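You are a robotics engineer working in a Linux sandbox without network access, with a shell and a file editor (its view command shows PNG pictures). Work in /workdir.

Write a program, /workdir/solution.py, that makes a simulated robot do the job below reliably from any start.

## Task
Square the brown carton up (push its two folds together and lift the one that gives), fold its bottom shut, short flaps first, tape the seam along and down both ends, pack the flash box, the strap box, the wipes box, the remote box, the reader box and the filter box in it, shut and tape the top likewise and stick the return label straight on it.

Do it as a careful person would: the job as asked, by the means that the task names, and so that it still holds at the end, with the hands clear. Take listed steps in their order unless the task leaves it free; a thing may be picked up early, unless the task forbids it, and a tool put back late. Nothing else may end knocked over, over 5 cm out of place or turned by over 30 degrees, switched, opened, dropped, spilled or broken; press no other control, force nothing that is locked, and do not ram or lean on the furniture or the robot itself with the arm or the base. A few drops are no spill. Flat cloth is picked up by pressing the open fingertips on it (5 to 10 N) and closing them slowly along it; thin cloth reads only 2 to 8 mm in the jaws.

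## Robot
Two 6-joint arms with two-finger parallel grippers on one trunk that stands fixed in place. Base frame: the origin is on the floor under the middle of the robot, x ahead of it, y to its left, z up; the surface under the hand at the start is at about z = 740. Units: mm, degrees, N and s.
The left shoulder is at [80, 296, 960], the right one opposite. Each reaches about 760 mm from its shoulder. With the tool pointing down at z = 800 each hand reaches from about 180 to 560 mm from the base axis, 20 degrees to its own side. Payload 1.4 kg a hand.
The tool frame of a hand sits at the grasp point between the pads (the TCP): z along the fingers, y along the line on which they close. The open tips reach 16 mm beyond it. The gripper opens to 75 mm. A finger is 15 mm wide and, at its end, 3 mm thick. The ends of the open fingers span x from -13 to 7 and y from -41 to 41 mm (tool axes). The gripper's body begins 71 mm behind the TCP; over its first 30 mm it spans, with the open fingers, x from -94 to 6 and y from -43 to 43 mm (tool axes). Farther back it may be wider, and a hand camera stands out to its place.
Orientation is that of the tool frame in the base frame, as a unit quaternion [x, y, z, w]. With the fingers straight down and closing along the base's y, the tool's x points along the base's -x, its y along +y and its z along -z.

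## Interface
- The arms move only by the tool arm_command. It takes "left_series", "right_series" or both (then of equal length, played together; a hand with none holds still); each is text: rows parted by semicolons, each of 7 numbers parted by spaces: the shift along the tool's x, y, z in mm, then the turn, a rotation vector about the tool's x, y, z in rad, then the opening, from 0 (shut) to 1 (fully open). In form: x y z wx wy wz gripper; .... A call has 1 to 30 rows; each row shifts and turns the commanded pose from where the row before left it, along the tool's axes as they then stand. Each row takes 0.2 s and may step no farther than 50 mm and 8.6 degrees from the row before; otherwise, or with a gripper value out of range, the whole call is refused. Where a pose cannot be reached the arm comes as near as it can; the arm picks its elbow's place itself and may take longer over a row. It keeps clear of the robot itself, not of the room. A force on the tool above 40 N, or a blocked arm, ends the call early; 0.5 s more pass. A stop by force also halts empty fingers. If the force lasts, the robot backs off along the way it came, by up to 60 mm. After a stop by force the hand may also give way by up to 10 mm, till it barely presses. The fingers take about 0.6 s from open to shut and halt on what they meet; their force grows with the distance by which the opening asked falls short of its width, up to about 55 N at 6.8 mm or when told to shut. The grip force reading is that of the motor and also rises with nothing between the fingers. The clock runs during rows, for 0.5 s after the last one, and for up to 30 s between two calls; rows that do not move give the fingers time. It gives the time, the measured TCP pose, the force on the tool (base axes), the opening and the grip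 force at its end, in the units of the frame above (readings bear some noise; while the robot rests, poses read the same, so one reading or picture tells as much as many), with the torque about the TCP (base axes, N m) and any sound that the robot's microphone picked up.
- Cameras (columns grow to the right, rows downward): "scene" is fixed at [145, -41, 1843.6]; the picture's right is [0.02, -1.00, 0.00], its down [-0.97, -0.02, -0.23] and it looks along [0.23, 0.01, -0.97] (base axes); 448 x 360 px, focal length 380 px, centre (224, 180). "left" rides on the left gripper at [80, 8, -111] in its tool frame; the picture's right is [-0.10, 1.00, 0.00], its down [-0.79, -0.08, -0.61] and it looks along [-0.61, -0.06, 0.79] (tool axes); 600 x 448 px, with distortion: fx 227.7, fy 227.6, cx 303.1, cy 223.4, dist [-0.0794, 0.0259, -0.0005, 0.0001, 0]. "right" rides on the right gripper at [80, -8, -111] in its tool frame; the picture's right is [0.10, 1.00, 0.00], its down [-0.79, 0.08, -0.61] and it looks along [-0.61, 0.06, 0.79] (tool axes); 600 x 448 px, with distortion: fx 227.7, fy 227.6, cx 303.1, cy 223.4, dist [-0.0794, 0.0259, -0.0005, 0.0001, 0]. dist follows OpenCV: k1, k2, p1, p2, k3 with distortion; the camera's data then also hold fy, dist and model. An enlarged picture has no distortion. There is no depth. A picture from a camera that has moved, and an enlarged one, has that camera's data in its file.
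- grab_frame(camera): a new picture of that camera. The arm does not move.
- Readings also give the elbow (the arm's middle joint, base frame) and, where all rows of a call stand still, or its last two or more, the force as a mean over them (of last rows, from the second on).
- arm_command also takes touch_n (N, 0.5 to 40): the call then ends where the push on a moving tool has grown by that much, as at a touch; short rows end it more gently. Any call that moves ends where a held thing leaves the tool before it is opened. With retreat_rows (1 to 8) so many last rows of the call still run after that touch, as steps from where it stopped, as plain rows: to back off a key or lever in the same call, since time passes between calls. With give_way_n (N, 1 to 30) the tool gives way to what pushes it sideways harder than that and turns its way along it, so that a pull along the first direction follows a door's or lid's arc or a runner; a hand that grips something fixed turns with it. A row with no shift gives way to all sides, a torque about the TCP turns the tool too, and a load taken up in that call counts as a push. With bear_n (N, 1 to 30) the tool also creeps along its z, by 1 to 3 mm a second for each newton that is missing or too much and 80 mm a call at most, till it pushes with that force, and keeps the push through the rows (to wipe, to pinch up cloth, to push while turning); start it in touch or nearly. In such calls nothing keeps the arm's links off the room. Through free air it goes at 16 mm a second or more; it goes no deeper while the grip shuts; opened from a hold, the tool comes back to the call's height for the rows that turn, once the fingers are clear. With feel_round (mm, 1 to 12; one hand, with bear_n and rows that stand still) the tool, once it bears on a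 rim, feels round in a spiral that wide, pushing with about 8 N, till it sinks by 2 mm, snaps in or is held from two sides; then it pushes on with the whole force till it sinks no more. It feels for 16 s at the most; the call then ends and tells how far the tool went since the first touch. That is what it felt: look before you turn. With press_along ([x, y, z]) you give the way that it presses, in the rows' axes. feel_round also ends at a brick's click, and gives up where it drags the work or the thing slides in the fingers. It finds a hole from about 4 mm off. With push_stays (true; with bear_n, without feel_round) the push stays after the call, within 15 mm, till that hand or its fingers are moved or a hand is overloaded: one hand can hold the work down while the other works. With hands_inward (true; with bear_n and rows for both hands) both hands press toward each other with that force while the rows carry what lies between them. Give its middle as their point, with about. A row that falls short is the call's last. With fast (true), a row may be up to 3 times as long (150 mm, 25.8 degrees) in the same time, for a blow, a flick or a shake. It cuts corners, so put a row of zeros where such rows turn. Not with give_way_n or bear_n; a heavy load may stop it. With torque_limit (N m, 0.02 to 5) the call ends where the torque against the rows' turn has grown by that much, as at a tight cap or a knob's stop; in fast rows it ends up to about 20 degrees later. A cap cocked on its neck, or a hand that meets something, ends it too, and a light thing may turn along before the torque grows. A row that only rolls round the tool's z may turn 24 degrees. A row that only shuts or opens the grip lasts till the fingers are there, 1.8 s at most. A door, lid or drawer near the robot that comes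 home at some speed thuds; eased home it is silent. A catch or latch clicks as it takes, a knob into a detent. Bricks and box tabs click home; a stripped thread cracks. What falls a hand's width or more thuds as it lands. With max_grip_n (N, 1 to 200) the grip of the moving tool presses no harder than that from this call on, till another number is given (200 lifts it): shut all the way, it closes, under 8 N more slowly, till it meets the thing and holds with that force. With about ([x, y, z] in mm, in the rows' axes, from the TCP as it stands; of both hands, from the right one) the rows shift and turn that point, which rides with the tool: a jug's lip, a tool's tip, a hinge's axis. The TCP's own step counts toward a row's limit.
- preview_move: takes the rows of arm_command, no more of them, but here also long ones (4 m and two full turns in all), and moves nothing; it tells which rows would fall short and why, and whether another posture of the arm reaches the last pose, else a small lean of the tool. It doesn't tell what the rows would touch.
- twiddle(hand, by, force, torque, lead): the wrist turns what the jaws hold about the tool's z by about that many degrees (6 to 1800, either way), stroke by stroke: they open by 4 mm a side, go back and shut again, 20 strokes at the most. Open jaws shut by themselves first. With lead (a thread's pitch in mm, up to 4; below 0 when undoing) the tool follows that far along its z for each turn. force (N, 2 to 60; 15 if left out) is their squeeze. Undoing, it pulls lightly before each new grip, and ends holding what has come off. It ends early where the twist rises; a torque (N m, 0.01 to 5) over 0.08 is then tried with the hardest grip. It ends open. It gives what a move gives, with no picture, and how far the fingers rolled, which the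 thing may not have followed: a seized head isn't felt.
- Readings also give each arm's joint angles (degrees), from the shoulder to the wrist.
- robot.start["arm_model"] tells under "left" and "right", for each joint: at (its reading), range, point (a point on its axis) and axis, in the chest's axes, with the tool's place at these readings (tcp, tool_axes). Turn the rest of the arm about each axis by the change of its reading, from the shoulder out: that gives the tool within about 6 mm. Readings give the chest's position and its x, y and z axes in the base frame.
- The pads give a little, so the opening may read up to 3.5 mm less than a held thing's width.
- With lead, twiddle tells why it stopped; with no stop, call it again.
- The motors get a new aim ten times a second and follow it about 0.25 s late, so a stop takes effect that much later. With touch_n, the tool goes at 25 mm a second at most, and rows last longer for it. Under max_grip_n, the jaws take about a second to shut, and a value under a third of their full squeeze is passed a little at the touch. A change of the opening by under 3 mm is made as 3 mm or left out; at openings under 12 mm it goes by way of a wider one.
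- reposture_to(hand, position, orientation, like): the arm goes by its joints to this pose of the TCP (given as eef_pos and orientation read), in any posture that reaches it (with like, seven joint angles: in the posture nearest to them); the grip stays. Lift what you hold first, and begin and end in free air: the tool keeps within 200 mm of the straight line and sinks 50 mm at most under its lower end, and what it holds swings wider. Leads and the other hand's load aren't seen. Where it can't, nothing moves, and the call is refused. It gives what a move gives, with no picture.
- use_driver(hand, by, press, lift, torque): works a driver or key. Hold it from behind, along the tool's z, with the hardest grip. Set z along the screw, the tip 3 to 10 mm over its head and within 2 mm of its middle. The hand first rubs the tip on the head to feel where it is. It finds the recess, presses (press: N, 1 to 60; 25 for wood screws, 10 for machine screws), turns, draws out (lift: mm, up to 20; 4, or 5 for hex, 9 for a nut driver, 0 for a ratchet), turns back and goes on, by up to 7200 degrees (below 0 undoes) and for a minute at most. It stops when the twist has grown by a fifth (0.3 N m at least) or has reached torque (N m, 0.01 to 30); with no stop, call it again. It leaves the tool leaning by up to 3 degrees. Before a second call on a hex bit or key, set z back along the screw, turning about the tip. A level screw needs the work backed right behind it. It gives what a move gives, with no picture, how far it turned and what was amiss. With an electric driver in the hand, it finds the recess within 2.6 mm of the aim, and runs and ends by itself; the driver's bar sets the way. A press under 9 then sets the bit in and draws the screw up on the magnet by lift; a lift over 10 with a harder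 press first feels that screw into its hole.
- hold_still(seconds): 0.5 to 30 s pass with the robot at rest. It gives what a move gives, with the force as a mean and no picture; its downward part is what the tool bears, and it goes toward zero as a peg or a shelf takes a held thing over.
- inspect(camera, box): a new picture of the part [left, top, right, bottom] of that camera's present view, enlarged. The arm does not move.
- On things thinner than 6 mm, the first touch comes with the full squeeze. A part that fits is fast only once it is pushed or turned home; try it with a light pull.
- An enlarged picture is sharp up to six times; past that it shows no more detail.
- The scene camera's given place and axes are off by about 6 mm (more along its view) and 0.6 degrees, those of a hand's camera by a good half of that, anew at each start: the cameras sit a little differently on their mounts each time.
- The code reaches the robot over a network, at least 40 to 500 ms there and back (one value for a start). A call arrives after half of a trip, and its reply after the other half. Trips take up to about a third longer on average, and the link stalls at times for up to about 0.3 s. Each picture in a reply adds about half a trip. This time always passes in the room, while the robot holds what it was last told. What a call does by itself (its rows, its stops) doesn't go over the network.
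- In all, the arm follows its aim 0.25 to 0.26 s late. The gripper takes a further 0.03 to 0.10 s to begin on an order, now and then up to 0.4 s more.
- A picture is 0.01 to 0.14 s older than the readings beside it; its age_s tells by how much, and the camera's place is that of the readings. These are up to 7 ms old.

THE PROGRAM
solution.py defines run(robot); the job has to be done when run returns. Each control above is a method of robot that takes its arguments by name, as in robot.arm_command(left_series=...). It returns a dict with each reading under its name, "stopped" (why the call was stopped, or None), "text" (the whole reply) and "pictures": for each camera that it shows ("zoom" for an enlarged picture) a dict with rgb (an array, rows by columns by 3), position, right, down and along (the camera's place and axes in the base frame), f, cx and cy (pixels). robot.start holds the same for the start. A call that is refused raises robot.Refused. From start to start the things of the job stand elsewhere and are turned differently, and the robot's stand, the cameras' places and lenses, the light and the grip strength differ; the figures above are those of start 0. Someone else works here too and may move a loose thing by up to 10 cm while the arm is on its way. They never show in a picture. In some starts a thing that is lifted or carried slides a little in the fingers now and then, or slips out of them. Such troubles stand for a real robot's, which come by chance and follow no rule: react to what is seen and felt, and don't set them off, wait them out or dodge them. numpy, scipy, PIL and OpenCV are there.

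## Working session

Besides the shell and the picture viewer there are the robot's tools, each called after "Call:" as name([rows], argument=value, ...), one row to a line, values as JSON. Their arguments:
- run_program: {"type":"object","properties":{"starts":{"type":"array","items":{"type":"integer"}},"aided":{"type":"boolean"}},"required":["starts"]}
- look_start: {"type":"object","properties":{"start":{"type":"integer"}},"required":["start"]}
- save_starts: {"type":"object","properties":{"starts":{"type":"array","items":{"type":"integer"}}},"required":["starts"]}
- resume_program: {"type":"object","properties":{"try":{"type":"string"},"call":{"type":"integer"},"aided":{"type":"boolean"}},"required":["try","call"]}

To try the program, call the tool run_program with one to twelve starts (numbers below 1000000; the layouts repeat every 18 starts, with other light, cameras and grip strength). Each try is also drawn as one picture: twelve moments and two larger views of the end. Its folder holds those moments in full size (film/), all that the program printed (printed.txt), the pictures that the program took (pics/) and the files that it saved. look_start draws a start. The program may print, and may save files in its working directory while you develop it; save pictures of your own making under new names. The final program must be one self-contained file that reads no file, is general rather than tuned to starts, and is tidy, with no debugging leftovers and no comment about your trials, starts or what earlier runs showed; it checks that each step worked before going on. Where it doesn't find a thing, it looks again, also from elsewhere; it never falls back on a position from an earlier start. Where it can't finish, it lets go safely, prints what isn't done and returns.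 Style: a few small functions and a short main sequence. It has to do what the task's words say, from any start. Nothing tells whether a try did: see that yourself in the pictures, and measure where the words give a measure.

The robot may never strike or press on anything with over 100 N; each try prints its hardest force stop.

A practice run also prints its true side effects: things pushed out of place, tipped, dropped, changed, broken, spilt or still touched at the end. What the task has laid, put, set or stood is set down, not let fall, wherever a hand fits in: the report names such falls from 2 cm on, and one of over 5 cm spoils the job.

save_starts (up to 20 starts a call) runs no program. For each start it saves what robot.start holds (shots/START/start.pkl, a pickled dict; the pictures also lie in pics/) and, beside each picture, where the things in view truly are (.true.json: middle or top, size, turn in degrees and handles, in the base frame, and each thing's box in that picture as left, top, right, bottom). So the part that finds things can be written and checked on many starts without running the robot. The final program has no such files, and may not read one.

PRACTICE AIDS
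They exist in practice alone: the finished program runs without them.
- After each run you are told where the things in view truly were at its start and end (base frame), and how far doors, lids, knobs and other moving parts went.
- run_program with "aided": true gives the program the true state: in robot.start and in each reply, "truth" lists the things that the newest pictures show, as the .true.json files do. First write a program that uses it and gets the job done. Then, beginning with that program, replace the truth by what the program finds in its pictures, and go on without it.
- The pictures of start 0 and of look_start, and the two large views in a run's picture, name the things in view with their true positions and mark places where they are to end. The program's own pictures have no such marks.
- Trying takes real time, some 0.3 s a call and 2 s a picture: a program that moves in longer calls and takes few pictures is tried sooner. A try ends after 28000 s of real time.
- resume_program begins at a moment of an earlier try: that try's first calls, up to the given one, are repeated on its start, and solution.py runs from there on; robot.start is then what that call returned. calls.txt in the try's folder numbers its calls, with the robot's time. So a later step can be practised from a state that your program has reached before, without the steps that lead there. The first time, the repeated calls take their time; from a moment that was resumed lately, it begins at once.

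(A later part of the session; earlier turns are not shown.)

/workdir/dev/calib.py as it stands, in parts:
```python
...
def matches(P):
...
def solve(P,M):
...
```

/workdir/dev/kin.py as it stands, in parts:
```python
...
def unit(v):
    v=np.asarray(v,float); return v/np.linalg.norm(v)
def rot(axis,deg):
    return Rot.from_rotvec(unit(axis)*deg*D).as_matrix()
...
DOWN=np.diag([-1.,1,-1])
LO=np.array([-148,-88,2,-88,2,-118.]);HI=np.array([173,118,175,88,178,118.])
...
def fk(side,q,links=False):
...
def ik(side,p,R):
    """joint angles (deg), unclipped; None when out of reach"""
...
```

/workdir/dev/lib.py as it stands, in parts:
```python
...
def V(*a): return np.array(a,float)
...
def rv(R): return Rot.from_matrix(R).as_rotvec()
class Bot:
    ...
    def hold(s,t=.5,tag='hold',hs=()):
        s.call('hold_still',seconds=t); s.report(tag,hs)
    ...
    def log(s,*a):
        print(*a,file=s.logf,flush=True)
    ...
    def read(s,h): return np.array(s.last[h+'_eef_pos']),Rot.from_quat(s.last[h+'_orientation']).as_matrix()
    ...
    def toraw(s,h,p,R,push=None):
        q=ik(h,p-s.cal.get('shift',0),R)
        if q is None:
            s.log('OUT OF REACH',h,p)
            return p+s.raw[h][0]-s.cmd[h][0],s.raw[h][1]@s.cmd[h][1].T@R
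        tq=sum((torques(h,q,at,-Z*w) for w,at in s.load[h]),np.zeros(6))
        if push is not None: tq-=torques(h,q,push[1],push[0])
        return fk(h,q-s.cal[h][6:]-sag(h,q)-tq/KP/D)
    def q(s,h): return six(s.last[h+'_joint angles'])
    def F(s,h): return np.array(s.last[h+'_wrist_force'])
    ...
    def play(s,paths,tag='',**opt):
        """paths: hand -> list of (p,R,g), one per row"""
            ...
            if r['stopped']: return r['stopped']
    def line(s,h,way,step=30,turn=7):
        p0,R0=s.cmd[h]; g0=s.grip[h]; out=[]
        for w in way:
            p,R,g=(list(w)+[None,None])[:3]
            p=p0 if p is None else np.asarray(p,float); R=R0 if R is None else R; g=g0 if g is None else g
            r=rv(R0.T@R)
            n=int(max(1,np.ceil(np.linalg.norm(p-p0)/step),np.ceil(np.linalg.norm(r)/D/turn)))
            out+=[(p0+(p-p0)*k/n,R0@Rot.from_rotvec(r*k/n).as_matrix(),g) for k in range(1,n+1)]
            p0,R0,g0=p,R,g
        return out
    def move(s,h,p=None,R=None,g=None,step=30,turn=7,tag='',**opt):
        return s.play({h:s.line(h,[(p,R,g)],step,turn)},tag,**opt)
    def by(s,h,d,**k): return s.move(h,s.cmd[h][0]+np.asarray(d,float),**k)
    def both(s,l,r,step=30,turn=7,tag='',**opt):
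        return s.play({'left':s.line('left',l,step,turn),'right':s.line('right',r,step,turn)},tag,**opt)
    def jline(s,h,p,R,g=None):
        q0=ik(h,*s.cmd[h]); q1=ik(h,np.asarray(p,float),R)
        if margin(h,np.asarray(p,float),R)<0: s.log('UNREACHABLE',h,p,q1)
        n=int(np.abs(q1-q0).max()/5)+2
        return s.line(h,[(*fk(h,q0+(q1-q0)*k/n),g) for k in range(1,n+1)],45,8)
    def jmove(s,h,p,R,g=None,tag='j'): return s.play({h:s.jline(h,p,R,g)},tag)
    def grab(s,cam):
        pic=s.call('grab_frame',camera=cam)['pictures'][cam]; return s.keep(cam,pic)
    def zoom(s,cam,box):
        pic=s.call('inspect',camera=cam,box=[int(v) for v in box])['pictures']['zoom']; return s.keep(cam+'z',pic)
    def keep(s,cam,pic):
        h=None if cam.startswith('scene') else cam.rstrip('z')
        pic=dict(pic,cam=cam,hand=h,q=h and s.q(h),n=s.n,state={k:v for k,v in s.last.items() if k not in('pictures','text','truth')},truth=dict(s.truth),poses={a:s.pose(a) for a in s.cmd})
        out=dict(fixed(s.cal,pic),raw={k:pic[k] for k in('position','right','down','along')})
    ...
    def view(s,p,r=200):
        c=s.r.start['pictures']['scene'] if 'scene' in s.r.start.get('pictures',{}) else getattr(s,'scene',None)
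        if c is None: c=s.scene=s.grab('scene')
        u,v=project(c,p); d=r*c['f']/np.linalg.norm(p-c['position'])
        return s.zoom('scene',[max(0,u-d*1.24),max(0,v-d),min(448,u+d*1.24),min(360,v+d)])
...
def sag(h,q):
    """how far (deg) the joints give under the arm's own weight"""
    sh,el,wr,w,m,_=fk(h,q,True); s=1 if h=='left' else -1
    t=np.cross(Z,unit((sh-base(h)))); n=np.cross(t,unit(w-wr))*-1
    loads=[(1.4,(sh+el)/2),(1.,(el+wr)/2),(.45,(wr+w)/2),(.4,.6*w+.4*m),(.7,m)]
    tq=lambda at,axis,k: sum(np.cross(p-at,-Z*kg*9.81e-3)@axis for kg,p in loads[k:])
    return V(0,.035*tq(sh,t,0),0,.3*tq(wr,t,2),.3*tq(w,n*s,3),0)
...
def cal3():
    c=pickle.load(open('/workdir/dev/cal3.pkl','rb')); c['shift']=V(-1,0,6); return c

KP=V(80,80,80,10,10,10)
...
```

View /workdir/pics/m.png

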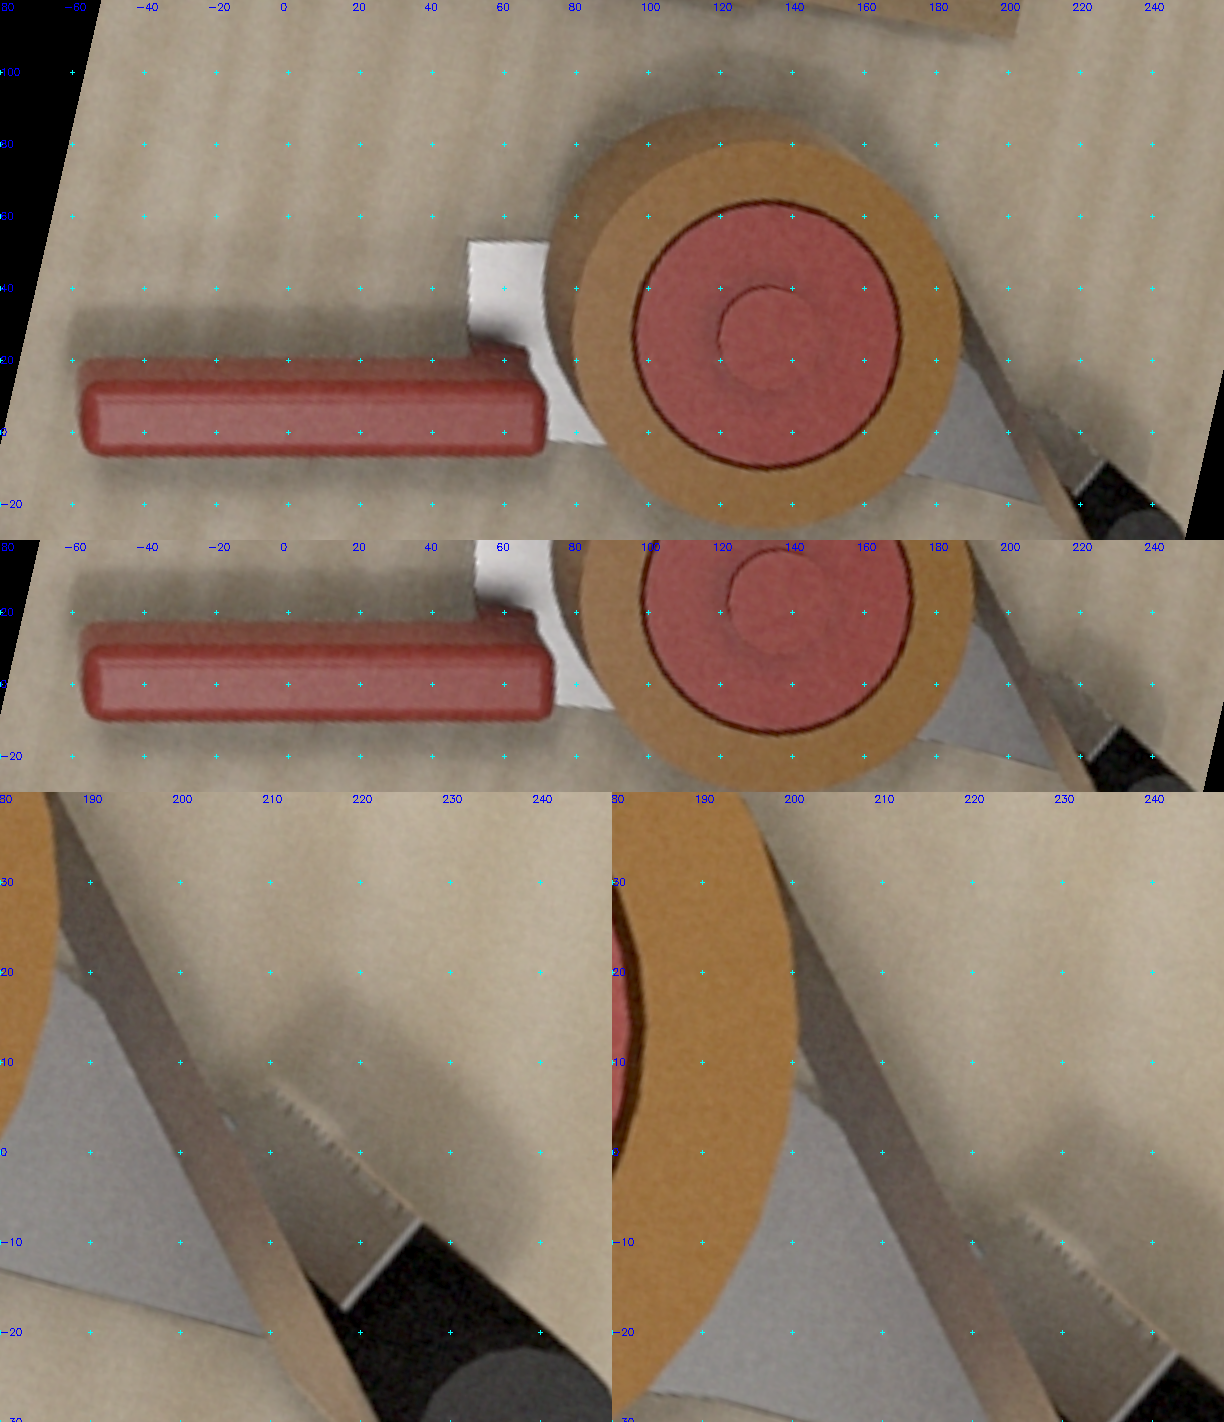

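```bash
cd /workdir/dev; cat >> lib.py <<'E'
TIP=V(-2,0,17)
def tip(p,R,g=None,F=None,at=TIP):
    """way point that puts the tool's point at on p, pushing with F"""
    return (np.asarray(p,float)-R@at,R,g)+(((np.asarray(F,float),at),) if F is not None else ())
def carton(b,cam='scene'):
    b.truth={k:v for k,v in b.truth.items() if 'carton' not in k}; b.grab(cam); T=b.truth
    c=T.get('brown carton',{})
    b.log('   CARTON',c.get('centre'),c.get('yaw'),c.get('tilt'),{''.join(w[0] for w in k.split()[2:]):v['now'] for k,v in sorted(T.items()) if 'now' in v},T.get('brown carton inside',{}).get('top'))
E
python3 - <<'E'
s=open('lib.py').read()
a=s.index("    def line(s,h,way"); e=s.index("    def move(s,h")
s=s[:a]+'''    def line(s,h,way,step=30,turn=7):
        p0,R0=s.cmd[h]; g0=s.grip[h]; out=[]; u0=s.push[h]
        for w in way:
            p,R,g,u=(list(w)+[None]*3)[:4]
            p=p0 if p is None else np.asarray(p,float); R=R0 if R is None else R; g=g0 if g is None else g
            r=rv(R0.T@R); F0=u0[0] if u0 else V(0,0,0); F1=u[0] if u else V(0,0,0); at=(u or u0 or (0,TIP))[1]
            n=int(max(1,np.ceil(np.linalg.norm(p-p0)/step),np.ceil(np.linalg.norm(r)/D/turn+np.linalg.norm(F1-F0)/3)))
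            out+=[(p0+(p-p0)*k/n,R0@Rot.from_rotvec(r*k/n).as_matrix(),g,(F0+(F1-F0)*k/n,at)) for k in range(1,n+1)]
            p0,R0,g0,u0=p,R,g,u
        return out
    def go(s,h,*way,step=30,turn=7,tag='',**opt): return s.play({h:s.line(h,way,step,turn)},tag,**opt)
'''+s[e:]
a=s.index("    def both(s,l"); e=s.index("    def jline(s")
s=s[:a]+'''    def both(s,l,r,step=30,turn=7,tag='',**opt):
        """l and r: equally many way points, reached together"""
        out={'left':[],'right':[]}; keep=copy.deepcopy((s.cmd,s.grip,s.push))
        for pair in zip(l,r):
            segs={h:s.line(h,[w],step,turn) for h,w in zip(out,pair)}; n=max(len(v) for v in segs.values())
            for h,w in zip(out,pair):
                f=len(segs[h])/n*1.0001
                seg=segs[h] if len(segs[h])==n else s.even(h,segs[h][-1],n)
                out[h]+=seg; s.cmd[h]=seg[-1][:2]; s.grip[h]=seg[-1][2]; s.push[h]=seg[-1][3]
        s.cmd,s.grip,s.push=keep
        return s.play(out,tag,**opt)
    def even(s,h,w,n):
        p0,R0=s.cmd[h]; p,R,g,(F1,at)=w; r=rv(R0.T@R); F0=s.push[h][0] if s.push[h] else V(0,0,0)
        return [(p0+(p-p0)*k/n,R0@Rot.from_rotvec(r*k/n).as_matrix(),g,(F0+(F1-F0)*k/n,at)) for k in range(1,n+1)]
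'''+s[e:]
s=s.replace("""            s.log('OUT OF REACH',h,p)
            return p+s.raw[h][0]-s.cmd[h][0],s.raw[h][1]@s.cmd[h][1].T@R
""","""            raise RuntimeError(f'OUT OF REACH {h} {p}')
""")
s=s.replace("""        return fk(h,q-s.cal[h][6:]-sag(h,q)-tq/KP/D)
""","""        q=q-s.cal[h][6:]-sag(h,q)-tq/KP/D
        if (q<LO+1).any() or (q>HI-1).any(): s.log('CLIPPED',h,q)
        return fk(h,np.clip(q,LO+1,HI-1))
""")
open('lib.py','w').write(s)
E
cat > exp.py <<'E'
from lib import *
def run(robot):
    b=Bot(robot,cal3())
    x=475; RL=lambda t: rot(X,-t)@rot(Y,-20)@DOWN; RR=lambda t: rot(X,t)@rot(Y,-25)@DOWN
    b.play({'left':b.jline('left',*tip((x,324,830),RL(5),0)),'right':b.jline('right',*tip((x,-68,830),RR(25),0))})
    b.both([tip((x,324,744),RL(5))],[tip((x,-68,743),RR(25))],step=15); b.grab('left'); b.grab('right')
    b.both([tip((x,316,743),RL(5),F=(0,-4,0))],[tip((x,-57,743),RR(25),F=(0,4,0))],step=4); carton(b); b.grab('right')
    def at(a,s,dz,F=3):
        yc=95-s
        return tip((x,yc+222,744+min(a,60)*.05),RL(5+min(a,130)*.5),F=(0,-F,0)),tip((x,yc-150*np.cos(a*D)-3-dz*.2,742+150*np.sin(a*D)-dz),RR(25+a*.2),F=(0,F,0))
    for seq in([(8,0,8,4),(15,2,8,4),(25,8,10)],[(35,18,12,2),(45,30,14,2),(60,55,16,1)],[(75,80,18,1),(90,105,20,1)]):
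        w=[at(*s) for s in seq]; b.both([v[0] for v in w],[v[1] for v in w],step=10); carton(b)
    b.grab('right')
    b.by('right',(0,-100,0),step=15); carton(b); b.hold(3); carton(b)
E
```

```text
(no output)
```

Call:
run_program(starts=[3], aided=true)

```text
start 3: the program ran to its end; ended at 27 s after 18 calls; force stops 0; side effects: rt carton left is still touched; picture: runs/011_start3/film.png
truly, at the start (base frame, mm): brown carton middle [500.0, 205.0, 742.0], turned -90.0 degrees; flash box middle [448.0, 382.0, 764.0], turned 95.0 degrees; brown carton inside top [455.0, 205.0, 818.0], turned -90.0 degrees; strap box middle [439.0, 472.0, 760.0], turned 95.0 degrees; wipes box middle [652.0, 401.0, 758.0], turned 95.0 degrees; remote box middle [651.0, 492.0, 757.0], turned 95.0 degrees; reader box middle [549.0, 482.0, 755.0], turned 95.0 degrees; filter box middle [552.0, 392.0, 754.0], turned 95.0 degrees; return label middle [574.0, -310.0, 815.0], turned -90.0 degrees; brown carton back bottom flap middle [411.0, 55.0, 751.0], turned to 0.0 degrees (shut 90.0, open 0.0); brown carton front bottom flap middle [411.0, 205.0, 742.0], turned to 0.0 degrees (shut 90.0, open 0.0); brown carton back wall middle [500.0, 55.0, 751.0], turned to 178.0 degrees (shut 90.0, open 0.0); brown carton left bottom flap middle [415.0, 240.0, 748.0], turned to 0.0 degrees (shut 90.0, open 0.0); brown carton left wall middle [500.0, 240.0, 748.0], turned to 2.0 degrees (shut 90.0, open 0.0); brown carton back top flap middle [589.0, 55.0, 751.0], turned to 0.0 degrees (shut 90.0, open 0.0); red tape gun middle [525.0, -155.0, 769.0], turned 10.0 degrees
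truly, at the end (base frame, mm): brown carton middle [505.0, 175.0, 742.0], turned -87.0 degrees; flash box middle [449.0, 381.0, 764.0], turned 95.0 degrees; brown carton inside top [461.0, 172.0, 818.0], turned -87.0 degrees; strap box middle [440.0, 470.0, 760.0], turned 95.0 degrees; wipes box middle [653.0, 400.0, 758.0], turned 95.0 degrees; remote box middle [652.0, 490.0, 757.0], turned 95.0 degrees; reader box middle [550.0, 481.0, 755.0], turned 95.0 degrees; filter box middle [553.0, 391.0, 754.0], turned 95.0 degrees; return label middle [574.0, -310.0, 815.0], turned -90.0 degrees; brown carton left wall middle [503.0, 210.0, 748.0], turned to 2.0 degrees (shut 90.0, open 0.0); brown carton left bottom flap middle [419.0, 205.0, 748.0], turned to 0.2 degrees (shut 90.0, open 0.0); brown carton front bottom flap middle [417.0, 170.0, 742.0], turned to 0.1 degrees (shut 90.0, open 0.0); brown carton left top flap middle [588.0, 214.0, 748.0], turned to 0.0 degrees (shut 90.0, open 0.0); brown carton front top flap middle [594.0, 179.0, 742.0], turned to 0.0 degrees (shut 90.0, open 0.0); red tape gun middle [525.0, -155.0, 769.0], turned 10.0 degrees; brown carton right bottom flap middle [430.0, -15.0, 744.0], turned to 0.0 degrees (shut 90.0, open 0.0)
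truly, parts that move: brown carton back bottom flap turns from 90 (shut) to 0 (open) degrees: 0 at the start, 0 to 0.1 on the way, 0.1 at the end; brown carton front bottom flap turns from 90 (shut) to 0 (open) degrees: 0 at the start, 0 to 0.1 on the way, 0.1 at the end; brown carton back wall turns from 90 (shut) to 0 (open) degrees: 178 at the start, 178 to 178 on the way, 178 at the end; brown carton left bottom flap turns from 90 (shut) to 0 (open) degrees: 0 at the start, 0 to 0.3 on the way, 0.2 at the end; brown carton left wall turns from 90 (shut) to 0 (open) degrees: 2 at the start, 2 to 2 on the way, 2 at the end; brown carton back top flap turns from 90 (shut) to 0 (open) degrees: 0 at the start, 0 to 0 on the way, 0 at the end; brown carton right wall turns from 90 (shut) to 0 (open) degrees: 2 at the start, 2 to 2 on the way, 2 at the end; brown carton right bottom flap turns from 90 (shut) to 0 (open) degrees: -0 at the start, -0 to 0.1 on the way, 0 at the end
```

```bash
cd /workdir; W=190 tools/l 42; tools/pm.py -c 4 -s .8
```

```text
/workdir/runs/011_start3
#1 t=3.8 l p[465.8 328.2 847.4] e[-1.5 2.9 2.2] r[0.2 0.2 -0.] F[-1.1 -0.5 0.] w0.0 q[-7 27 102 32 81 -7] 
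#1 t=3.8 r p[465.2 -74.3 839.4] e[-0.8 -0.1 -3.8] r[-0.5 0.6 -0.1] F[0.6 -0.2 0.5] w0.0 q[22 31 105 13 79 33] 
#2 t=5.9 l p[469.6 329.2 769.] e[2.3 3.8 9.8] r[0.2 -0.1 0.1] F[-2. 0.2 4.5] w0.0 q[-7 37 107 17 81 -7] 
#2 t=5.9 r p[467.4 -73.6 758.3] e[1.4 0.5 2.1] r[-0.1 -0.2 -0.2] F[-0.4 -0.7 0.5] w0.0 q[22 42 109 -3 79 33] 
#5 t=8.6 l p[468.5 299.9 765.6] e[1.2 -17.4 7.4] r[-3.2 -0.4 -1.8] F[-0.1 1.2 2.8] w0.0 q[-4 37 108 15 78 -5] 
#5 t=8.6 r p[466.8 -52.8 764.] e[0.8 10.4 7.8] r[2.3 -0.9 1.4] F[-1.6 -2.6 0.1] w0.0 q[24 42 108 -4 77 34] 
 CARTON [503.0, 215.0, 742.0] -89.0 0 {'bw': 178.0, 'fbf': 0.1, 'lbf': 0.0, 'lw': 2.0, 'rbf': -0.0, 'rw': 2.0} [458.0, 214.0, 819.0]
#8 t=12.3 l p[467.6 299.5 767.7] e[0.3 -14. 7.9] r[-2.4 -0.6 -1.1] F[-0.5 0.6 0.6] w0.0 q[-9 39 107 16 66 -6] 
#8 t=12.3 r p[463.7 -49.5 810.] e[-2.3 11.7 2.] r[2.2 0.1 1.6] F[1.8 0.6 -0.2] w0.0 q[23 36 109 0 73 36] 
 CARTON [501.0, 213.0, 742.0] -89.0 0 {'bbf': 0.1, 'fbf': 0.1, 'lbf': 0.3, 'ltf': 0.0, 'lw': 2.0, 'rbf': 0.1, 'rw': 2.0} [457.0, 213.0, 818.0]
#10 t=15.4 l p[467.2 267.9 764.1] e[-0.1 -2.8 4.6] r[-0.8 0.1 -0.3] F[0. 0.2 0.3] w0.0 q[-10 43 106 14 51 -1] 
#10 t=15.4 r p[465. -45.4 865.7] e[-1. 4.6 -1.8] r[0.1 -0.3 0.9] F[0.2 -0.1 -0.3] w0.0 q[22 29 108 5 69 38] 
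 CARTON [502.0, 198.0, 742.0] -88.0 0 {'fbf': 0.1, 'ftf': 0.0, 'lbf': 0.2, 'ltf': 0.0, 'lw': 2.0, 'rbf': 0.1, 'rw': 2.0} [458.0, 197.0, 818.0]
#12 t=18.1 l p[468.1 223.4 762.2] e[0.8 -0.3 5.4] r[-0.4 -0.3 -0.3] F[0.3 -0.2 0.1] w0.0 q[-9 48 108 3 38 8] 
#12 t=18.1 r p[465.5 -25.1 884.2] e[-0.5 1.8 1.6] r[0.3 -0. 0.4] F[0.5 0.1 -0.6] w0.0 q[23 28 108 2 65 44] 
 CARTON [505.0, 175.0, 742.0] -87.0 0 {'bbf': 0.1, 'fbf': 0.1, 'ftf': 0.0, 'lbf': 0.2, 'ltf': 0.0, 'lw': 2.0, 'rbf': 0.0} [461.0, 172.0, 818.0]
#15 t=21.6 r p[467.3 -126.6 879.9] e[1.3 0.4 -2.7] r[0.1 0. -0.] F[0.7 0.7 -0.8] w0.0 q[8 24 114 6 56 32] 
 CARTON [505.0, 175.0, 742.0] -87.0 0 {'bbf': 0.1, 'fbf': 0.1, 'ftf': 0.0, 'lbf': 0.2, 'ltf': 0.0, 'lw': 2.0} [461.0, 172.0, 818.0]
 CARTON [505.0, 175.0, 742.0] -87.0 0 {'bbf': 0.1, 'fbf': 0.1, 'ftf': 0.0, 'lbf': 0.2, 'ltf': 0.0, 'lw': 2.0} [461.0, 172.0, 818.0]
/workdir/runs/011_start3 (1540, 864) 10
```

View /workdir/pics/m.png

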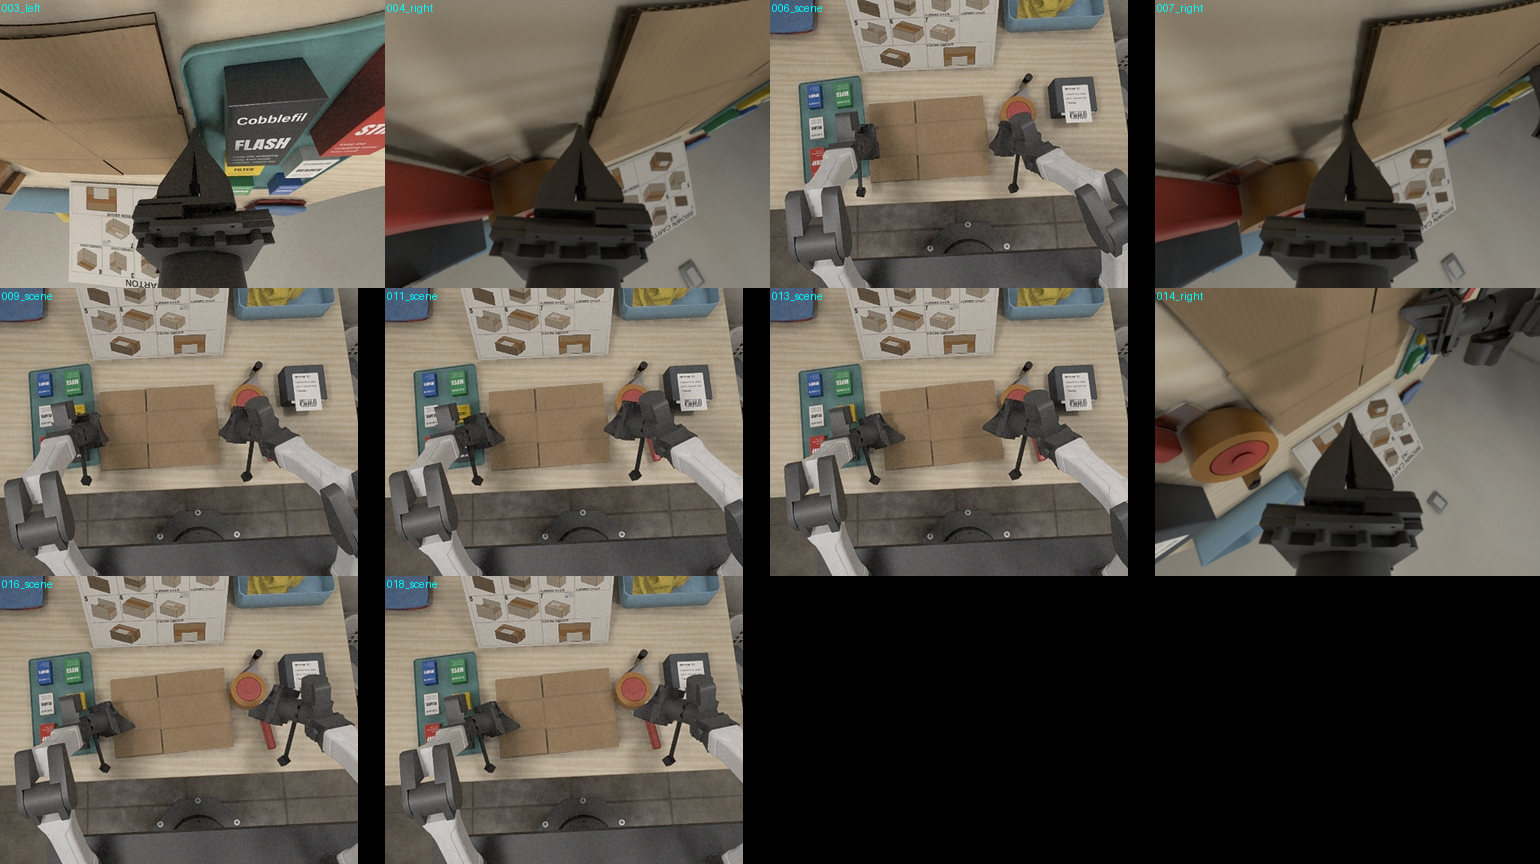

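```bash
cd /workdir/dev; cat > pick_poses.py <<'E'
from lib import *
rng=np.random.default_rng(0)
def cam(h,q,t):
    s=1 if h=='left' else -1
    p,R=fk(h,q+t[6:]); r=unit(V(-.1*s,1,0)); a=unit(V(-.61,-.06*s,.79)); d=np.cross(a,r)
    return p+R@(V(80,8*s,-111)+t[:3]),R@Rot.from_rotvec(t[3:6]*D).as_matrix()@np.column_stack([r,d,a])
def scene(dx,dy):
    u=rng.uniform(size=(60,2)); card=np.c_[650+u[:,0]*130,-290+u[:,1]*460,760+u[:,0]*290]
    u=rng.uniform(size=(30,2)); tray=np.c_[290+u[:,0]*280,200+u[:,1]*140,np.full(30,772)]
    u=rng.uniform(size=(8,2)); lab=np.c_[420+u[:,0]*110,-550+u[:,1]*70,np.full(8,815)]
    return np.vstack([card,tray,lab])+V(dx,dy,0)
S=[scene(0,0),scene(100,200),scene(-20,100),scene(120,30)]
def info(h,q,P):
    def pr(t):
        c,R=cam(h,q,t); Q=(P-400)@Rot.from_rotvec(t[15:18]*D).as_matrix()*(1+t[18]*1e-3)+400+t[12:15] if len(t)>12 else P
        d=(Q-c)@R; return d[:,:2]/d[:,2:],d[:,2]
    def pr2(t):
        c,R=cam(h,q,t[:12]); Q=(P-V(500,0,800))@Rot.from_rotvec(t[15:18]*D).as_matrix()*(1+t[18]*1e-3)+V(500,0,800)+t[12:15]
        d=(Q-c)@R; return d[:,:2]/d[:,2:],d[:,2]
    u,z=pr2(np.zeros(19)); ok=(z>120)&(abs(u[:,0])<1.05)&(u[:,1]>-.95)&(u[:,1]<.15)&(z<750)
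    if ok.sum()<22: return None
    J=np.array([((pr2(e*1e-3)[0]-u)[ok]).ravel()*1e3 for e in np.eye(19)]).T
    H=J.T@J/.002**2
    Hg=H[12:18,12:18]; N=np.diag([.7]*3+[.1]*3)**2
    return H-H[:,12:18]@np.linalg.solve(Hg+np.linalg.inv(N),H[12:18])
out={}
for h in('left','right'):
    s=1 if h=='left' else -1; C=[]
    while len(C)<500:
        q=rng.uniform([-30,-15,30,-65,35,-105],[65,70,145,80,145,105]); p,R=fk(h,q); c,Rc=cam(h,q,np.zeros(12))
        if not(885<p[2]<1080 and 260<p[0]<490 and -40<s*p[1]<420) or c[2]<880 or min(l[2] for l in fk(h,q,True)[2:])<885 or R[2,2]>.1: continue
        I=[info(h,q,P) for P in S]
        if all(i is not None for i in I): C.append((q,np.array(I)))
    T=[ik(h,*t) for t in[(V(400,s*80,770),rot(Y,-20)@DOWN),(V(520,s*200,780),rot(Y,-35)@DOWN),(V(450,0,930),rot(X,-s*50)@rot(Y,-30)@DOWN),(V(420,s*100,800),rot(X,-s*70)@rot(Y,-20)@DOWN)]]
    G=np.vstack([np.array([np.r_[np.zeros(6),0*e][0]+ (fk(h,q+e[6:12]*1e-3)[0]-fk(h,q)[0])*1e3-e[12:15]-np.cross(fk(h,q)[0]-V(500,0,800),e[15:18]*D) for e in np.eye(19)]).T for q in T])
    P0=np.diag(np.r_[[3]*3,[.35]*3,[.7,.7,1,2.5,2.5,2.5],[6]*3,[.6]*3,5]**-2.)
    cost=lambda I:np.mean(np.einsum('ij,njk,ik->n',G,np.linalg.inv(I+P0),G))
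    sel=list(range(9))
    for it in range(4):
        for k in range(9):
            rest=sum(C[j][1] for i,j in enumerate(sel) if i!=k); sel[k]=int(np.argmin([cost(rest+c[1]) if j not in sel[:k]+sel[k+1:] else 1e9 for j,c in enumerate(C)]))
    print(h,np.sqrt(cost(sum(C[j][1] for j in sel))/4),np.sqrt(cost(sum(C[j][1] for j in range(9)))/4))
    Q=[np.round(C[j][0]).astype(int) for j in sel]
    import itertools
    best=min(itertools.permutations(range(9)),key=lambda o:0) ; Dm=np.array([[np.abs((a-b)*[2,2,2,1.5,1.2,1]).max() for a in Q] for b in Q])
    best=min(itertools.permutations(range(9)),key=lambda o:sum(Dm[o[i],o[i+1]] for i in range(8)))
    print([list(map(int,Q[i])) for i in best]); print([fk(h,Q[i])[0].round() for i in best])
    print('min z between',[round(min(min(fk(h,Q[a]+(Q[b]-Q[a])*t)[0][2],cam(h,Q[a]+(Q[b]-Q[a])*t,np.zeros(12))[0][2]) for t in np.linspace(0,1,11))) for a,b in zip(best,best[1:])],[round(max(fk(h,Q[a]+(Q[b]-Q[a])*t)[0][0] for t in np.linspace(0,1,11))) for a,b in zip(best,best[1:])])
E
time python3 pick_poses.py
```

```text
left 0.8777563902667117 1.417790906770825
[[57, 43, 60, 64, 144, -80], [33, 50, 75, 79, 134, -73], [28, 34, 47, 69, 75, 24], [-24, 33, 76, 67, 62, 37], [-28, 20, 127, -4, 41, 82], [39, 9, 144, -32, 131, 81], [42, 20, 117, -17, 104, 15], [45, 14, 141, -62, 136, -35], [-14, 1, 140, -1, 36, -54]]
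[array([ 453.,  -12., 1021.]), array([457., 216., 893.]), array([ 456.,   21., 1057.]), array([462., 368., 948.]), array([468., 342., 912.]), array([433.,  96., 906.]), array([456., -17., 914.]), array([448., 106., 975.]), array([412., 271., 901.])]
min z between [893, 893, 948, 910, 870, 890, 893, 882] [476, 458, 500, 487, 487, 456, 468, 491]
right 0.8592923070455945 1.4551834953266876
[[-10, 22, 132, -35, 40, 54], [19, 20, 122, -22, 43, -24], [14, 8, 140, -21, 52, -92], [52, 43, 123, -64, 127, -85], [34, 8, 132, -17, 143, 34], [-27, 45, 63, 66, 55, -5], [21, 47, 51, 76, 44, 103], [54, 56, 38, 79, 127, -34], [56, 49, 38, 80, 141, -78]]
[array([ 482., -222.,  914.]), array([461., -46., 917.]), array([ 455., -132.,  907.]), array([470.,   6., 889.]), array([ 460., -173.,  936.]), array([ 491., -416.,  912.]), array([ 464.,   15., 1009.]), array([436.,  14., 955.]), array([ 461.,   14., 1062.])]
min z between [873, 880, 889, 878, 880, 912, 913, 955] [482, 463, 505, 479, 524, 520, 464, 461]
real	0m24.730s
user	0m24.248s
sys	0m0.105s
```

```bash
cd /workdir/dev; cat >> calib.py <<'E'
VIEWS={'left':[[-14,1,140,-1,36,-54],[45,14,141,-62,136,-35],[42,20,117,-17,104,15],[39,9,144,-32,131,81],[-28,20,127,-4,41,82],[57,43,60,64,144,-80],[33,50,75,79,134,-73],[28,34,47,69,75,24],[-24,33,76,67,62,37]],
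 'right':[[-10,22,132,-35,40,54],[19,20,122,-22,43,-24],[14,8,140,-21,52,-92],[52,43,123,-64,127,-85],[34,8,132,-17,143,34],[56,49,38,80,141,-78],[54,56,38,79,127,-34],[21,47,51,76,44,103],[-27,45,63,66,55,-5]]}
VIEWS['left']=[VIEWS['left'][i] for i in(0,4,3,2,1,5,6,7,8)]
PARK=V(-60,-10,110,70,90,0)
def calibrate(b):
    b.play({h:b.jline(h,*fk(h,PARK),0) for h in VIEWS})
    P=[b.view(V(x,y,770),190) for x in(420,720) for y in(380,20,-340)]
    for h in VIEWS:
        for q in VIEWS[h]:
            b.jmove(h,*fk(h,V(*q))); b.hold(.5); P.append(b.zoom(h,[70,0,530,343]))
        b.jmove(h,*fk(h,PARK))
    P=[dict(c,**c['raw']) for c in P]
    M=matches(P); cal,r,C=solve(P,M); pickle.dump((P,M),open('cal.pk','wb'))
    b.log('cal',cal,r,len(M[0]))
    return cal
E
cat > exp.py <<'E'
from calib import *
def run(robot):
    b=Bot(robot); calibrate(b); b.grab('scene')
E
```

```text
(no output)
```

Call:
run_program(starts=[0,1,2,11], aided=true)

```text
start 0: the program ran to its end; ended at 139 s after 64 calls; force stops 0; side effects: none; picture: runs/012_start0/film.png
truly, at the start (base frame, mm): brown carton middle [400.0, 5.0, 742.0], turned -90.0 degrees; flash box middle [530.0, 314.0, 764.0], turned -90.0 degrees; brown carton inside top [355.0, 5.0, 818.0], turned -90.0 degrees; strap box middle [530.0, 224.0, 760.0], turned -90.0 degrees; wipes box middle [325.0, 314.0, 758.0], turned -90.0 degrees; remote box middle [317.0, 224.0, 757.0], turned -90.0 degrees; reader box middle [420.0, 224.0, 755.0], turned -90.0 degrees; filter box middle [425.0, 314.0, 754.0], turned -90.0 degrees; return label middle [474.0, -510.0, 815.0], turned -90.0 degrees; brown carton front bottom flap middle [311.0, 5.0, 742.0], turned to 0.0 degrees (shut 90.0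, open 0.0); brown carton left bottom flap middle [315.0, 40.0, 748.0], turned to 0.0 degrees (shut 90.0, open 0.0); brown carton back bottom flap middle [311.0, -145.0, 751.0], turned to 0.0 degrees (shut 90.0, open 0.0); brown carton left wall middle [400.0, 40.0, 748.0], turned to 2.0 degrees (shut 90.0, open 0.0); brown carton back wall middle [400.0, -145.0, 751.0], turned to 178.0 degrees (shut 90.0, open 0.0); loan tray middle [425.0, 270.0, 746.0], turned -90.0 degrees; brown carton front top flap middle [489.0, 5.0, 742.0], turned to 0.0 degrees (shut 90.0, open 0.0)
truly, at the end (base frame, mm): brown carton middle [400.0, 5.0, 742.0], turned -90.0 degrees; flash box middle [530.0, 314.0, 764.0], turned -90.0 degrees; brown carton inside top [355.0, 5.0, 818.0], turned -90.0 degrees; strap box middle [530.0, 224.0, 760.0], turned -90.0 degrees; wipes box middle [325.0, 314.0, 758.0], turned -90.0 degrees; remote box middle [317.0, 224.0, 757.0], turned -90.0 degrees; reader box middle [420.0, 224.0, 755.0], turned -90.0 degrees; filter box middle [425.0, 314.0, 754.0], turned -90.0 degrees; return label middle [474.0, -510.0, 815.0], turned -90.0 degrees; red tape gun middle [425.0, -355.0, 769.0], turned 10.0 degrees; label feeder middle [500.0, -510.0, 777.0], turned -90.0 degrees; loan tray middle [425.0, 270.0, 746.0], turned -90.0 degrees; brown carton right bottom flap middle [315.0, -180.0, 744.0], turned to -0.0 degrees (shut 90.0, open 0.0); brown carton back bottom flap middle [311.0, -145.0, 751.0], turned to 0.0 degrees (shut 90.0, open 0.0)
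truly, parts that move: brown carton front bottom flap turns from 90 (shut) to 0 (open) degrees: 0 at the start, 0 to 0 on the way, 0 at the end; brown carton left bottom flap turns from 90 (shut) to 0 (open) degrees: 0 at the start, 0 to 0 on the way, 0 at the end; brown carton back bottom flap turns from 90 (shut) to 0 (open) degrees: 0 at the start, 0 to 0 on the way, 0 at the end; brown carton left wall turns from 90 (shut) to 0 (open) degrees: 2 at the start, 2 to 2 on the way, 2 at the end; brown carton back wall turns from 90 (shut) to 0 (open) degrees: 178 at the start, 178 to 178 on the way, 178 at the end; brown carton front top flap turns from 90 (shut) to 0 (open) degrees: 0 at the start, 0 to 0 on the way, 0 at the end; brown carton left top flap turns from 90 (shut) to 0 (open) degrees: 0 at the start, 0 to 0 on the way, 0 at the end; brown carton back top flap turns from 90 (shut) to 0 (open) degrees: 0 at the start, 0 to 0 on the way, 0 at the end

start 1: the program ran to its end; ended at 129 s after 64 calls; force stops 0; side effects: none; picture: runs/012_start1/film.png
truly, at the start (base frame, mm): brown carton middle [300.0, 104.0, 742.0], turned -57.0 degrees; flash box middle [505.0, 409.0, 764.0], turned -94.0 degrees; brown carton inside top [263.0, 79.0, 818.0], turned -57.0 degrees; strap box middle [498.0, 320.0, 760.0], turned -94.0 degrees; wipes box middle [301.0, 425.0, 758.0], turned -94.0 degrees; remote box middle [286.0, 336.0, 757.0], turned -94.0 degrees; reader box middle [388.0, 328.0, 755.0], turned -94.0 degrees; filter box middle [400.0, 417.0, 754.0], turned -94.0 degrees; return label middle [478.0, -452.0, 815.0], turned -93.0 degrees; brown carton back bottom flap middle [308.0, -71.0, 751.0], turned to 0.0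 degrees (shut 90.0, open 0.0); brown carton front bottom flap middle [226.0, 55.0, 742.0], turned to 0.0 degrees (shut 90.0, open 0.0); brown carton back wall middle [382.0, -22.0, 751.0], turned to 178.0 degrees (shut 90.0, open 0.0); loan tray middle [397.0, 374.0, 746.0], turned -94.0 degrees; brown carton left bottom flap middle [210.0, 87.0, 748.0], turned to 0.0 degrees (shut 90.0, open 0.0); brown carton left wall middle [281.0, 133.0, 748.0], turned to 2.0 degrees (shut 90.0, open 0.0); brown carton left top flap middle [352.0, 179.0, 748.0], turned to 0.0 degrees (shut 90.0, open 0.0)
truly, at the end (base frame, mm): brown carton middle [300.0, 104.0, 742.0], turned -57.0 degrees; flash box middle [505.0, 409.0, 764.0], turned -94.0 degrees; brown carton inside top [263.0, 79.0, 818.0], turned -57.0 degrees; strap box middle [498.0, 320.0, 760.0], turned -94.0 degrees; wipes box middle [301.0, 425.0, 758.0], turned -94.0 degrees; remote box middle [286.0, 336.0, 757.0], turned -94.0 degrees; reader box middle [388.0, 328.0, 755.0], turned -94.0 degrees; filter box middle [400.0, 417.0, 754.0], turned -94.0 degrees; return label middle [478.0, -452.0, 815.0], turned -93.0 degrees; loan tray middle [397.0, 374.0, 746.0], turned -94.0 degrees; label feeder middle [504.0, -453.0, 777.0], turned -93.0 degrees; red tape gun middle [377.0, -208.0, 769.0], turned 5.0 degrees; brown carton left top flap middle [352.0, 179.0, 748.0], turned to 0.0 degrees (shut 90.0, open 0.0); brown carton left wall middle [281.0, 133.0, 748.0], turned to 2.0 degrees (shut 90.0, open 0.0)
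truly, parts that move: brown carton back bottom flap turns from 90 (shut) to 0 (open) degrees: 0 at the start, 0 to 0 on the way, 0 at the end; brown carton front bottom flap turns from 90 (shut) to 0 (open) degrees: 0 at the start, 0 to 0 on the way, 0 at the end; brown carton back wall turns from 90 (shut) to 0 (open) degrees: 178 at the start, 178 to 178 on the way, 178 at the end; brown carton left bottom flap turns from 90 (shut) to 0 (open) degrees: 0 at the start, 0 to 0 on the way, 0 at the end; brown carton left wall turns from 90 (shut) to 0 (open) degrees: 2 at the start, 2 to 2 on the way, 2 at the end; brown carton left top flap turns from 90 (shut) to 0 (open) degrees: 0 at the start, 0 to 0 on the way, 0 at the end; brown carton front top flap turns from 90 (shut) to 0 (open) degrees: 0 at the start, 0 to 0 on the way, 0 at the end; brown carton back top flap turns from 90 (shut) to 0 (open) degrees: 0 at the start, 0 to 0 on the way, 0 at the end

start 2: the program ran to its end; ended at 141 s after 64 calls; force stops 0; side effects: none; picture: runs/012_start2/film.png
truly, at the start (base frame, mm): brown carton middle [422.0, 66.0, 742.0], turned -112.0 degrees; flash box middle [509.0, 360.0, 764.0], turned -89.0 degrees; brown carton inside top [381.0, 83.0, 818.0], turned -112.0 degrees; strap box middle [511.0, 270.0, 760.0], turned -89.0 degrees; wipes box middle [304.0, 357.0, 758.0], turned -89.0 degrees; remote box middle [298.0, 266.0, 757.0], turned -89.0 degrees; reader box middle [401.0, 268.0, 755.0], turned -89.0 degrees; filter box middle [404.0, 358.0, 754.0], turned -89.0 degrees; return label middle [491.0, -486.0, 815.0], turned -99.0 degrees; brown carton back bottom flap middle [283.0, -39.0, 751.0], turned to 0.0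 degrees (shut 90.0, open 0.0); brown carton back wall middle [365.0, -73.0, 751.0], turned to 178.0 degrees (shut 90.0, open 0.0); brown carton front bottom flap middle [340.0, 100.0, 742.0], turned to 0.0 degrees (shut 90.0, open 0.0); brown carton left bottom flap middle [357.0, 131.0, 748.0], turned to 0.0 degrees (shut 90.0, open 0.0); loan tray middle [405.0, 314.0, 746.0], turned -89.0 degrees; brown carton left wall middle [435.0, 98.0, 748.0], turned to 2.0 degrees (shut 90.0, open 0.0); brown carton back top flap middle [447.0, -106.0, 751.0], turned to 0.0 degrees (shut 90.0, open 0.0)
truly, at the end (base frame, mm): brown carton middle [422.0, 66.0, 742.0], turned -112.0 degrees; flash box middle [509.0, 360.0, 764.0], turned -89.0 degrees; brown carton inside top [381.0, 83.0, 818.0], turned -112.0 degrees; strap box middle [511.0, 270.0, 760.0], turned -89.0 degrees; wipes box middle [304.0, 357.0, 758.0], turned -89.0 degrees; remote box middle [298.0, 266.0, 757.0], turned -89.0 degrees; reader box middle [401.0, 268.0, 755.0], turned -89.0 degrees; filter box middle [404.0, 358.0, 754.0], turned -89.0 degrees; return label middle [491.0, -486.0, 815.0], turned -99.0 degrees; loan tray middle [405.0, 314.0, 746.0], turned -89.0 degrees; red tape gun middle [402.0, -302.0, 769.0], turned 17.0 degrees; label feeder middle [517.0, -490.0, 777.0], turned -99.0 degrees
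truly, parts that move: brown carton back bottom flap turns from 90 (shut) to 0 (open) degrees: 0 at the start, 0 to 0 on the way, 0 at the end; brown carton back wall turns from 90 (shut) to 0 (open) degrees: 178 at the start, 178 to 178 on the way, 178 at the end; brown carton front bottom flap turns from 90 (shut) to 0 (open) degrees: 0 at the start, 0 to 0 on the way, 0 at the end; brown carton left bottom flap turns from 90 (shut) to 0 (open) degrees: 0 at the start, 0 to 0 on the way, 0 at the end; brown carton left wall turns from 90 (shut) to 0 (open) degrees: 2 at the start, 2 to 2 on the way, 2 at the end; brown carton back top flap turns from 90 (shut) to 0 (open) degrees: 0 at the start, 0 to 0 on the way, 0 at the end; brown carton left top flap turns from 90 (shut) to 0 (open) degrees: 0 at the start, 0 to 0 on the way, 0 at the end; brown carton front top flap turns from 90 (shut) to 0 (open) degrees: 0 at the start, 0 to 0 on the way, 0 at the end

start 11: the program ran to its end; ended at 131 s after 64 calls; force stops 0; side effects: none; picture: runs/012_start11/film.png
truly, at the start (base frame, mm): brown carton middle [514.0, 215.0, 742.0], turned -68.0 degrees; flash box middle [635.0, 508.0, 764.0], turned -91.0 degrees; brown carton inside top [473.0, 198.0, 818.0], turned -68.0 degrees; strap box middle [634.0, 418.0, 760.0], turned -91.0 degrees; wipes box middle [430.0, 511.0, 758.0], turned -91.0 degrees; remote box middle [421.0, 422.0, 757.0], turned -91.0 degrees; reader box middle [524.0, 420.0, 755.0], turned -91.0 degrees; filter box middle [530.0, 510.0, 754.0], turned -91.0 degrees; return label middle [624.0, -329.0, 815.0], turned -89.0 degrees; brown carton back bottom flap middle [489.0, 42.0, 751.0], turned to 0.0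 degrees (shut 90.0, open 0.0); brown carton front bottom flap middle [432.0, 181.0, 742.0], turned to 0.0 degrees (shut 90.0, open 0.0); brown carton right bottom flap middle [506.0, 11.0, 744.0], turned to -0.0 degrees (shut 90.0, open 0.0); brown carton left bottom flap middle [422.0, 215.0, 748.0], turned to 0.0 degrees (shut 90.0, open 0.0); red tape gun middle [514.0, -129.0, 769.0], turned 7.0 degrees; brown carton back wall middle [571.0, 76.0, 751.0], turned to 178.0 degrees (shut 90.0, open 0.0); brown carton left wall middle [501.0, 247.0, 748.0], turned to 2.0 degrees (shut 90.0, open 0.0)
truly, at the end (base frame, mm): brown carton middle [514.0, 215.0, 742.0], turned -68.0 degrees; flash box middle [635.0, 508.0, 764.0], turned -91.0 degrees; brown carton inside top [473.0, 198.0, 818.0], turned -68.0 degrees; strap box middle [634.0, 418.0, 760.0], turned -91.0 degrees; wipes box middle [430.0, 511.0, 758.0], turned -91.0 degrees; remote box middle [421.0, 422.0, 757.0], turned -91.0 degrees; reader box middle [524.0, 420.0, 755.0], turned -91.0 degrees; filter box middle [530.0, 510.0, 754.0], turned -91.0 degrees; return label middle [624.0, -329.0, 815.0], turned -89.0 degrees; loan tray middle [529.0, 466.0, 746.0], turned -91.0 degrees
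truly, parts that move: brown carton back bottom flap turns from 90 (shut) to 0 (open) degrees: 0 at the start, 0 to 0 on the way, 0 at the end; brown carton front bottom flap turns from 90 (shut) to 0 (open) degrees: 0 at the start, 0 to 0 on the way, 0 at the end; brown carton right bottom flap turns from 90 (shut) to 0 (open) degrees: -0 at the start, -0 to -0 on the way, -0 at the end; brown carton left bottom flap turns from 90 (shut) to 0 (open) degrees: 0 at the start, 0 to 0 on the way, 0 at the end; brown carton back wall turns from 90 (shut) to 0 (open) degrees: 178 at the start, 178 to 178 on the way, 178 at the end; brown carton left wall turns from 90 (shut) to 0 (open) degrees: 2 at the start, 2 to 2 on the way, 2 at the end; brown carton left top flap turns from 90 (shut) to 0 (open) degrees: 0 at the start, 0 to 0 on the way, 0 at the end; brown carton front top flap turns from 90 (shut) to 0 (open) degrees: 0 at the start, 0 to 0 on the way, 0 at the end
```

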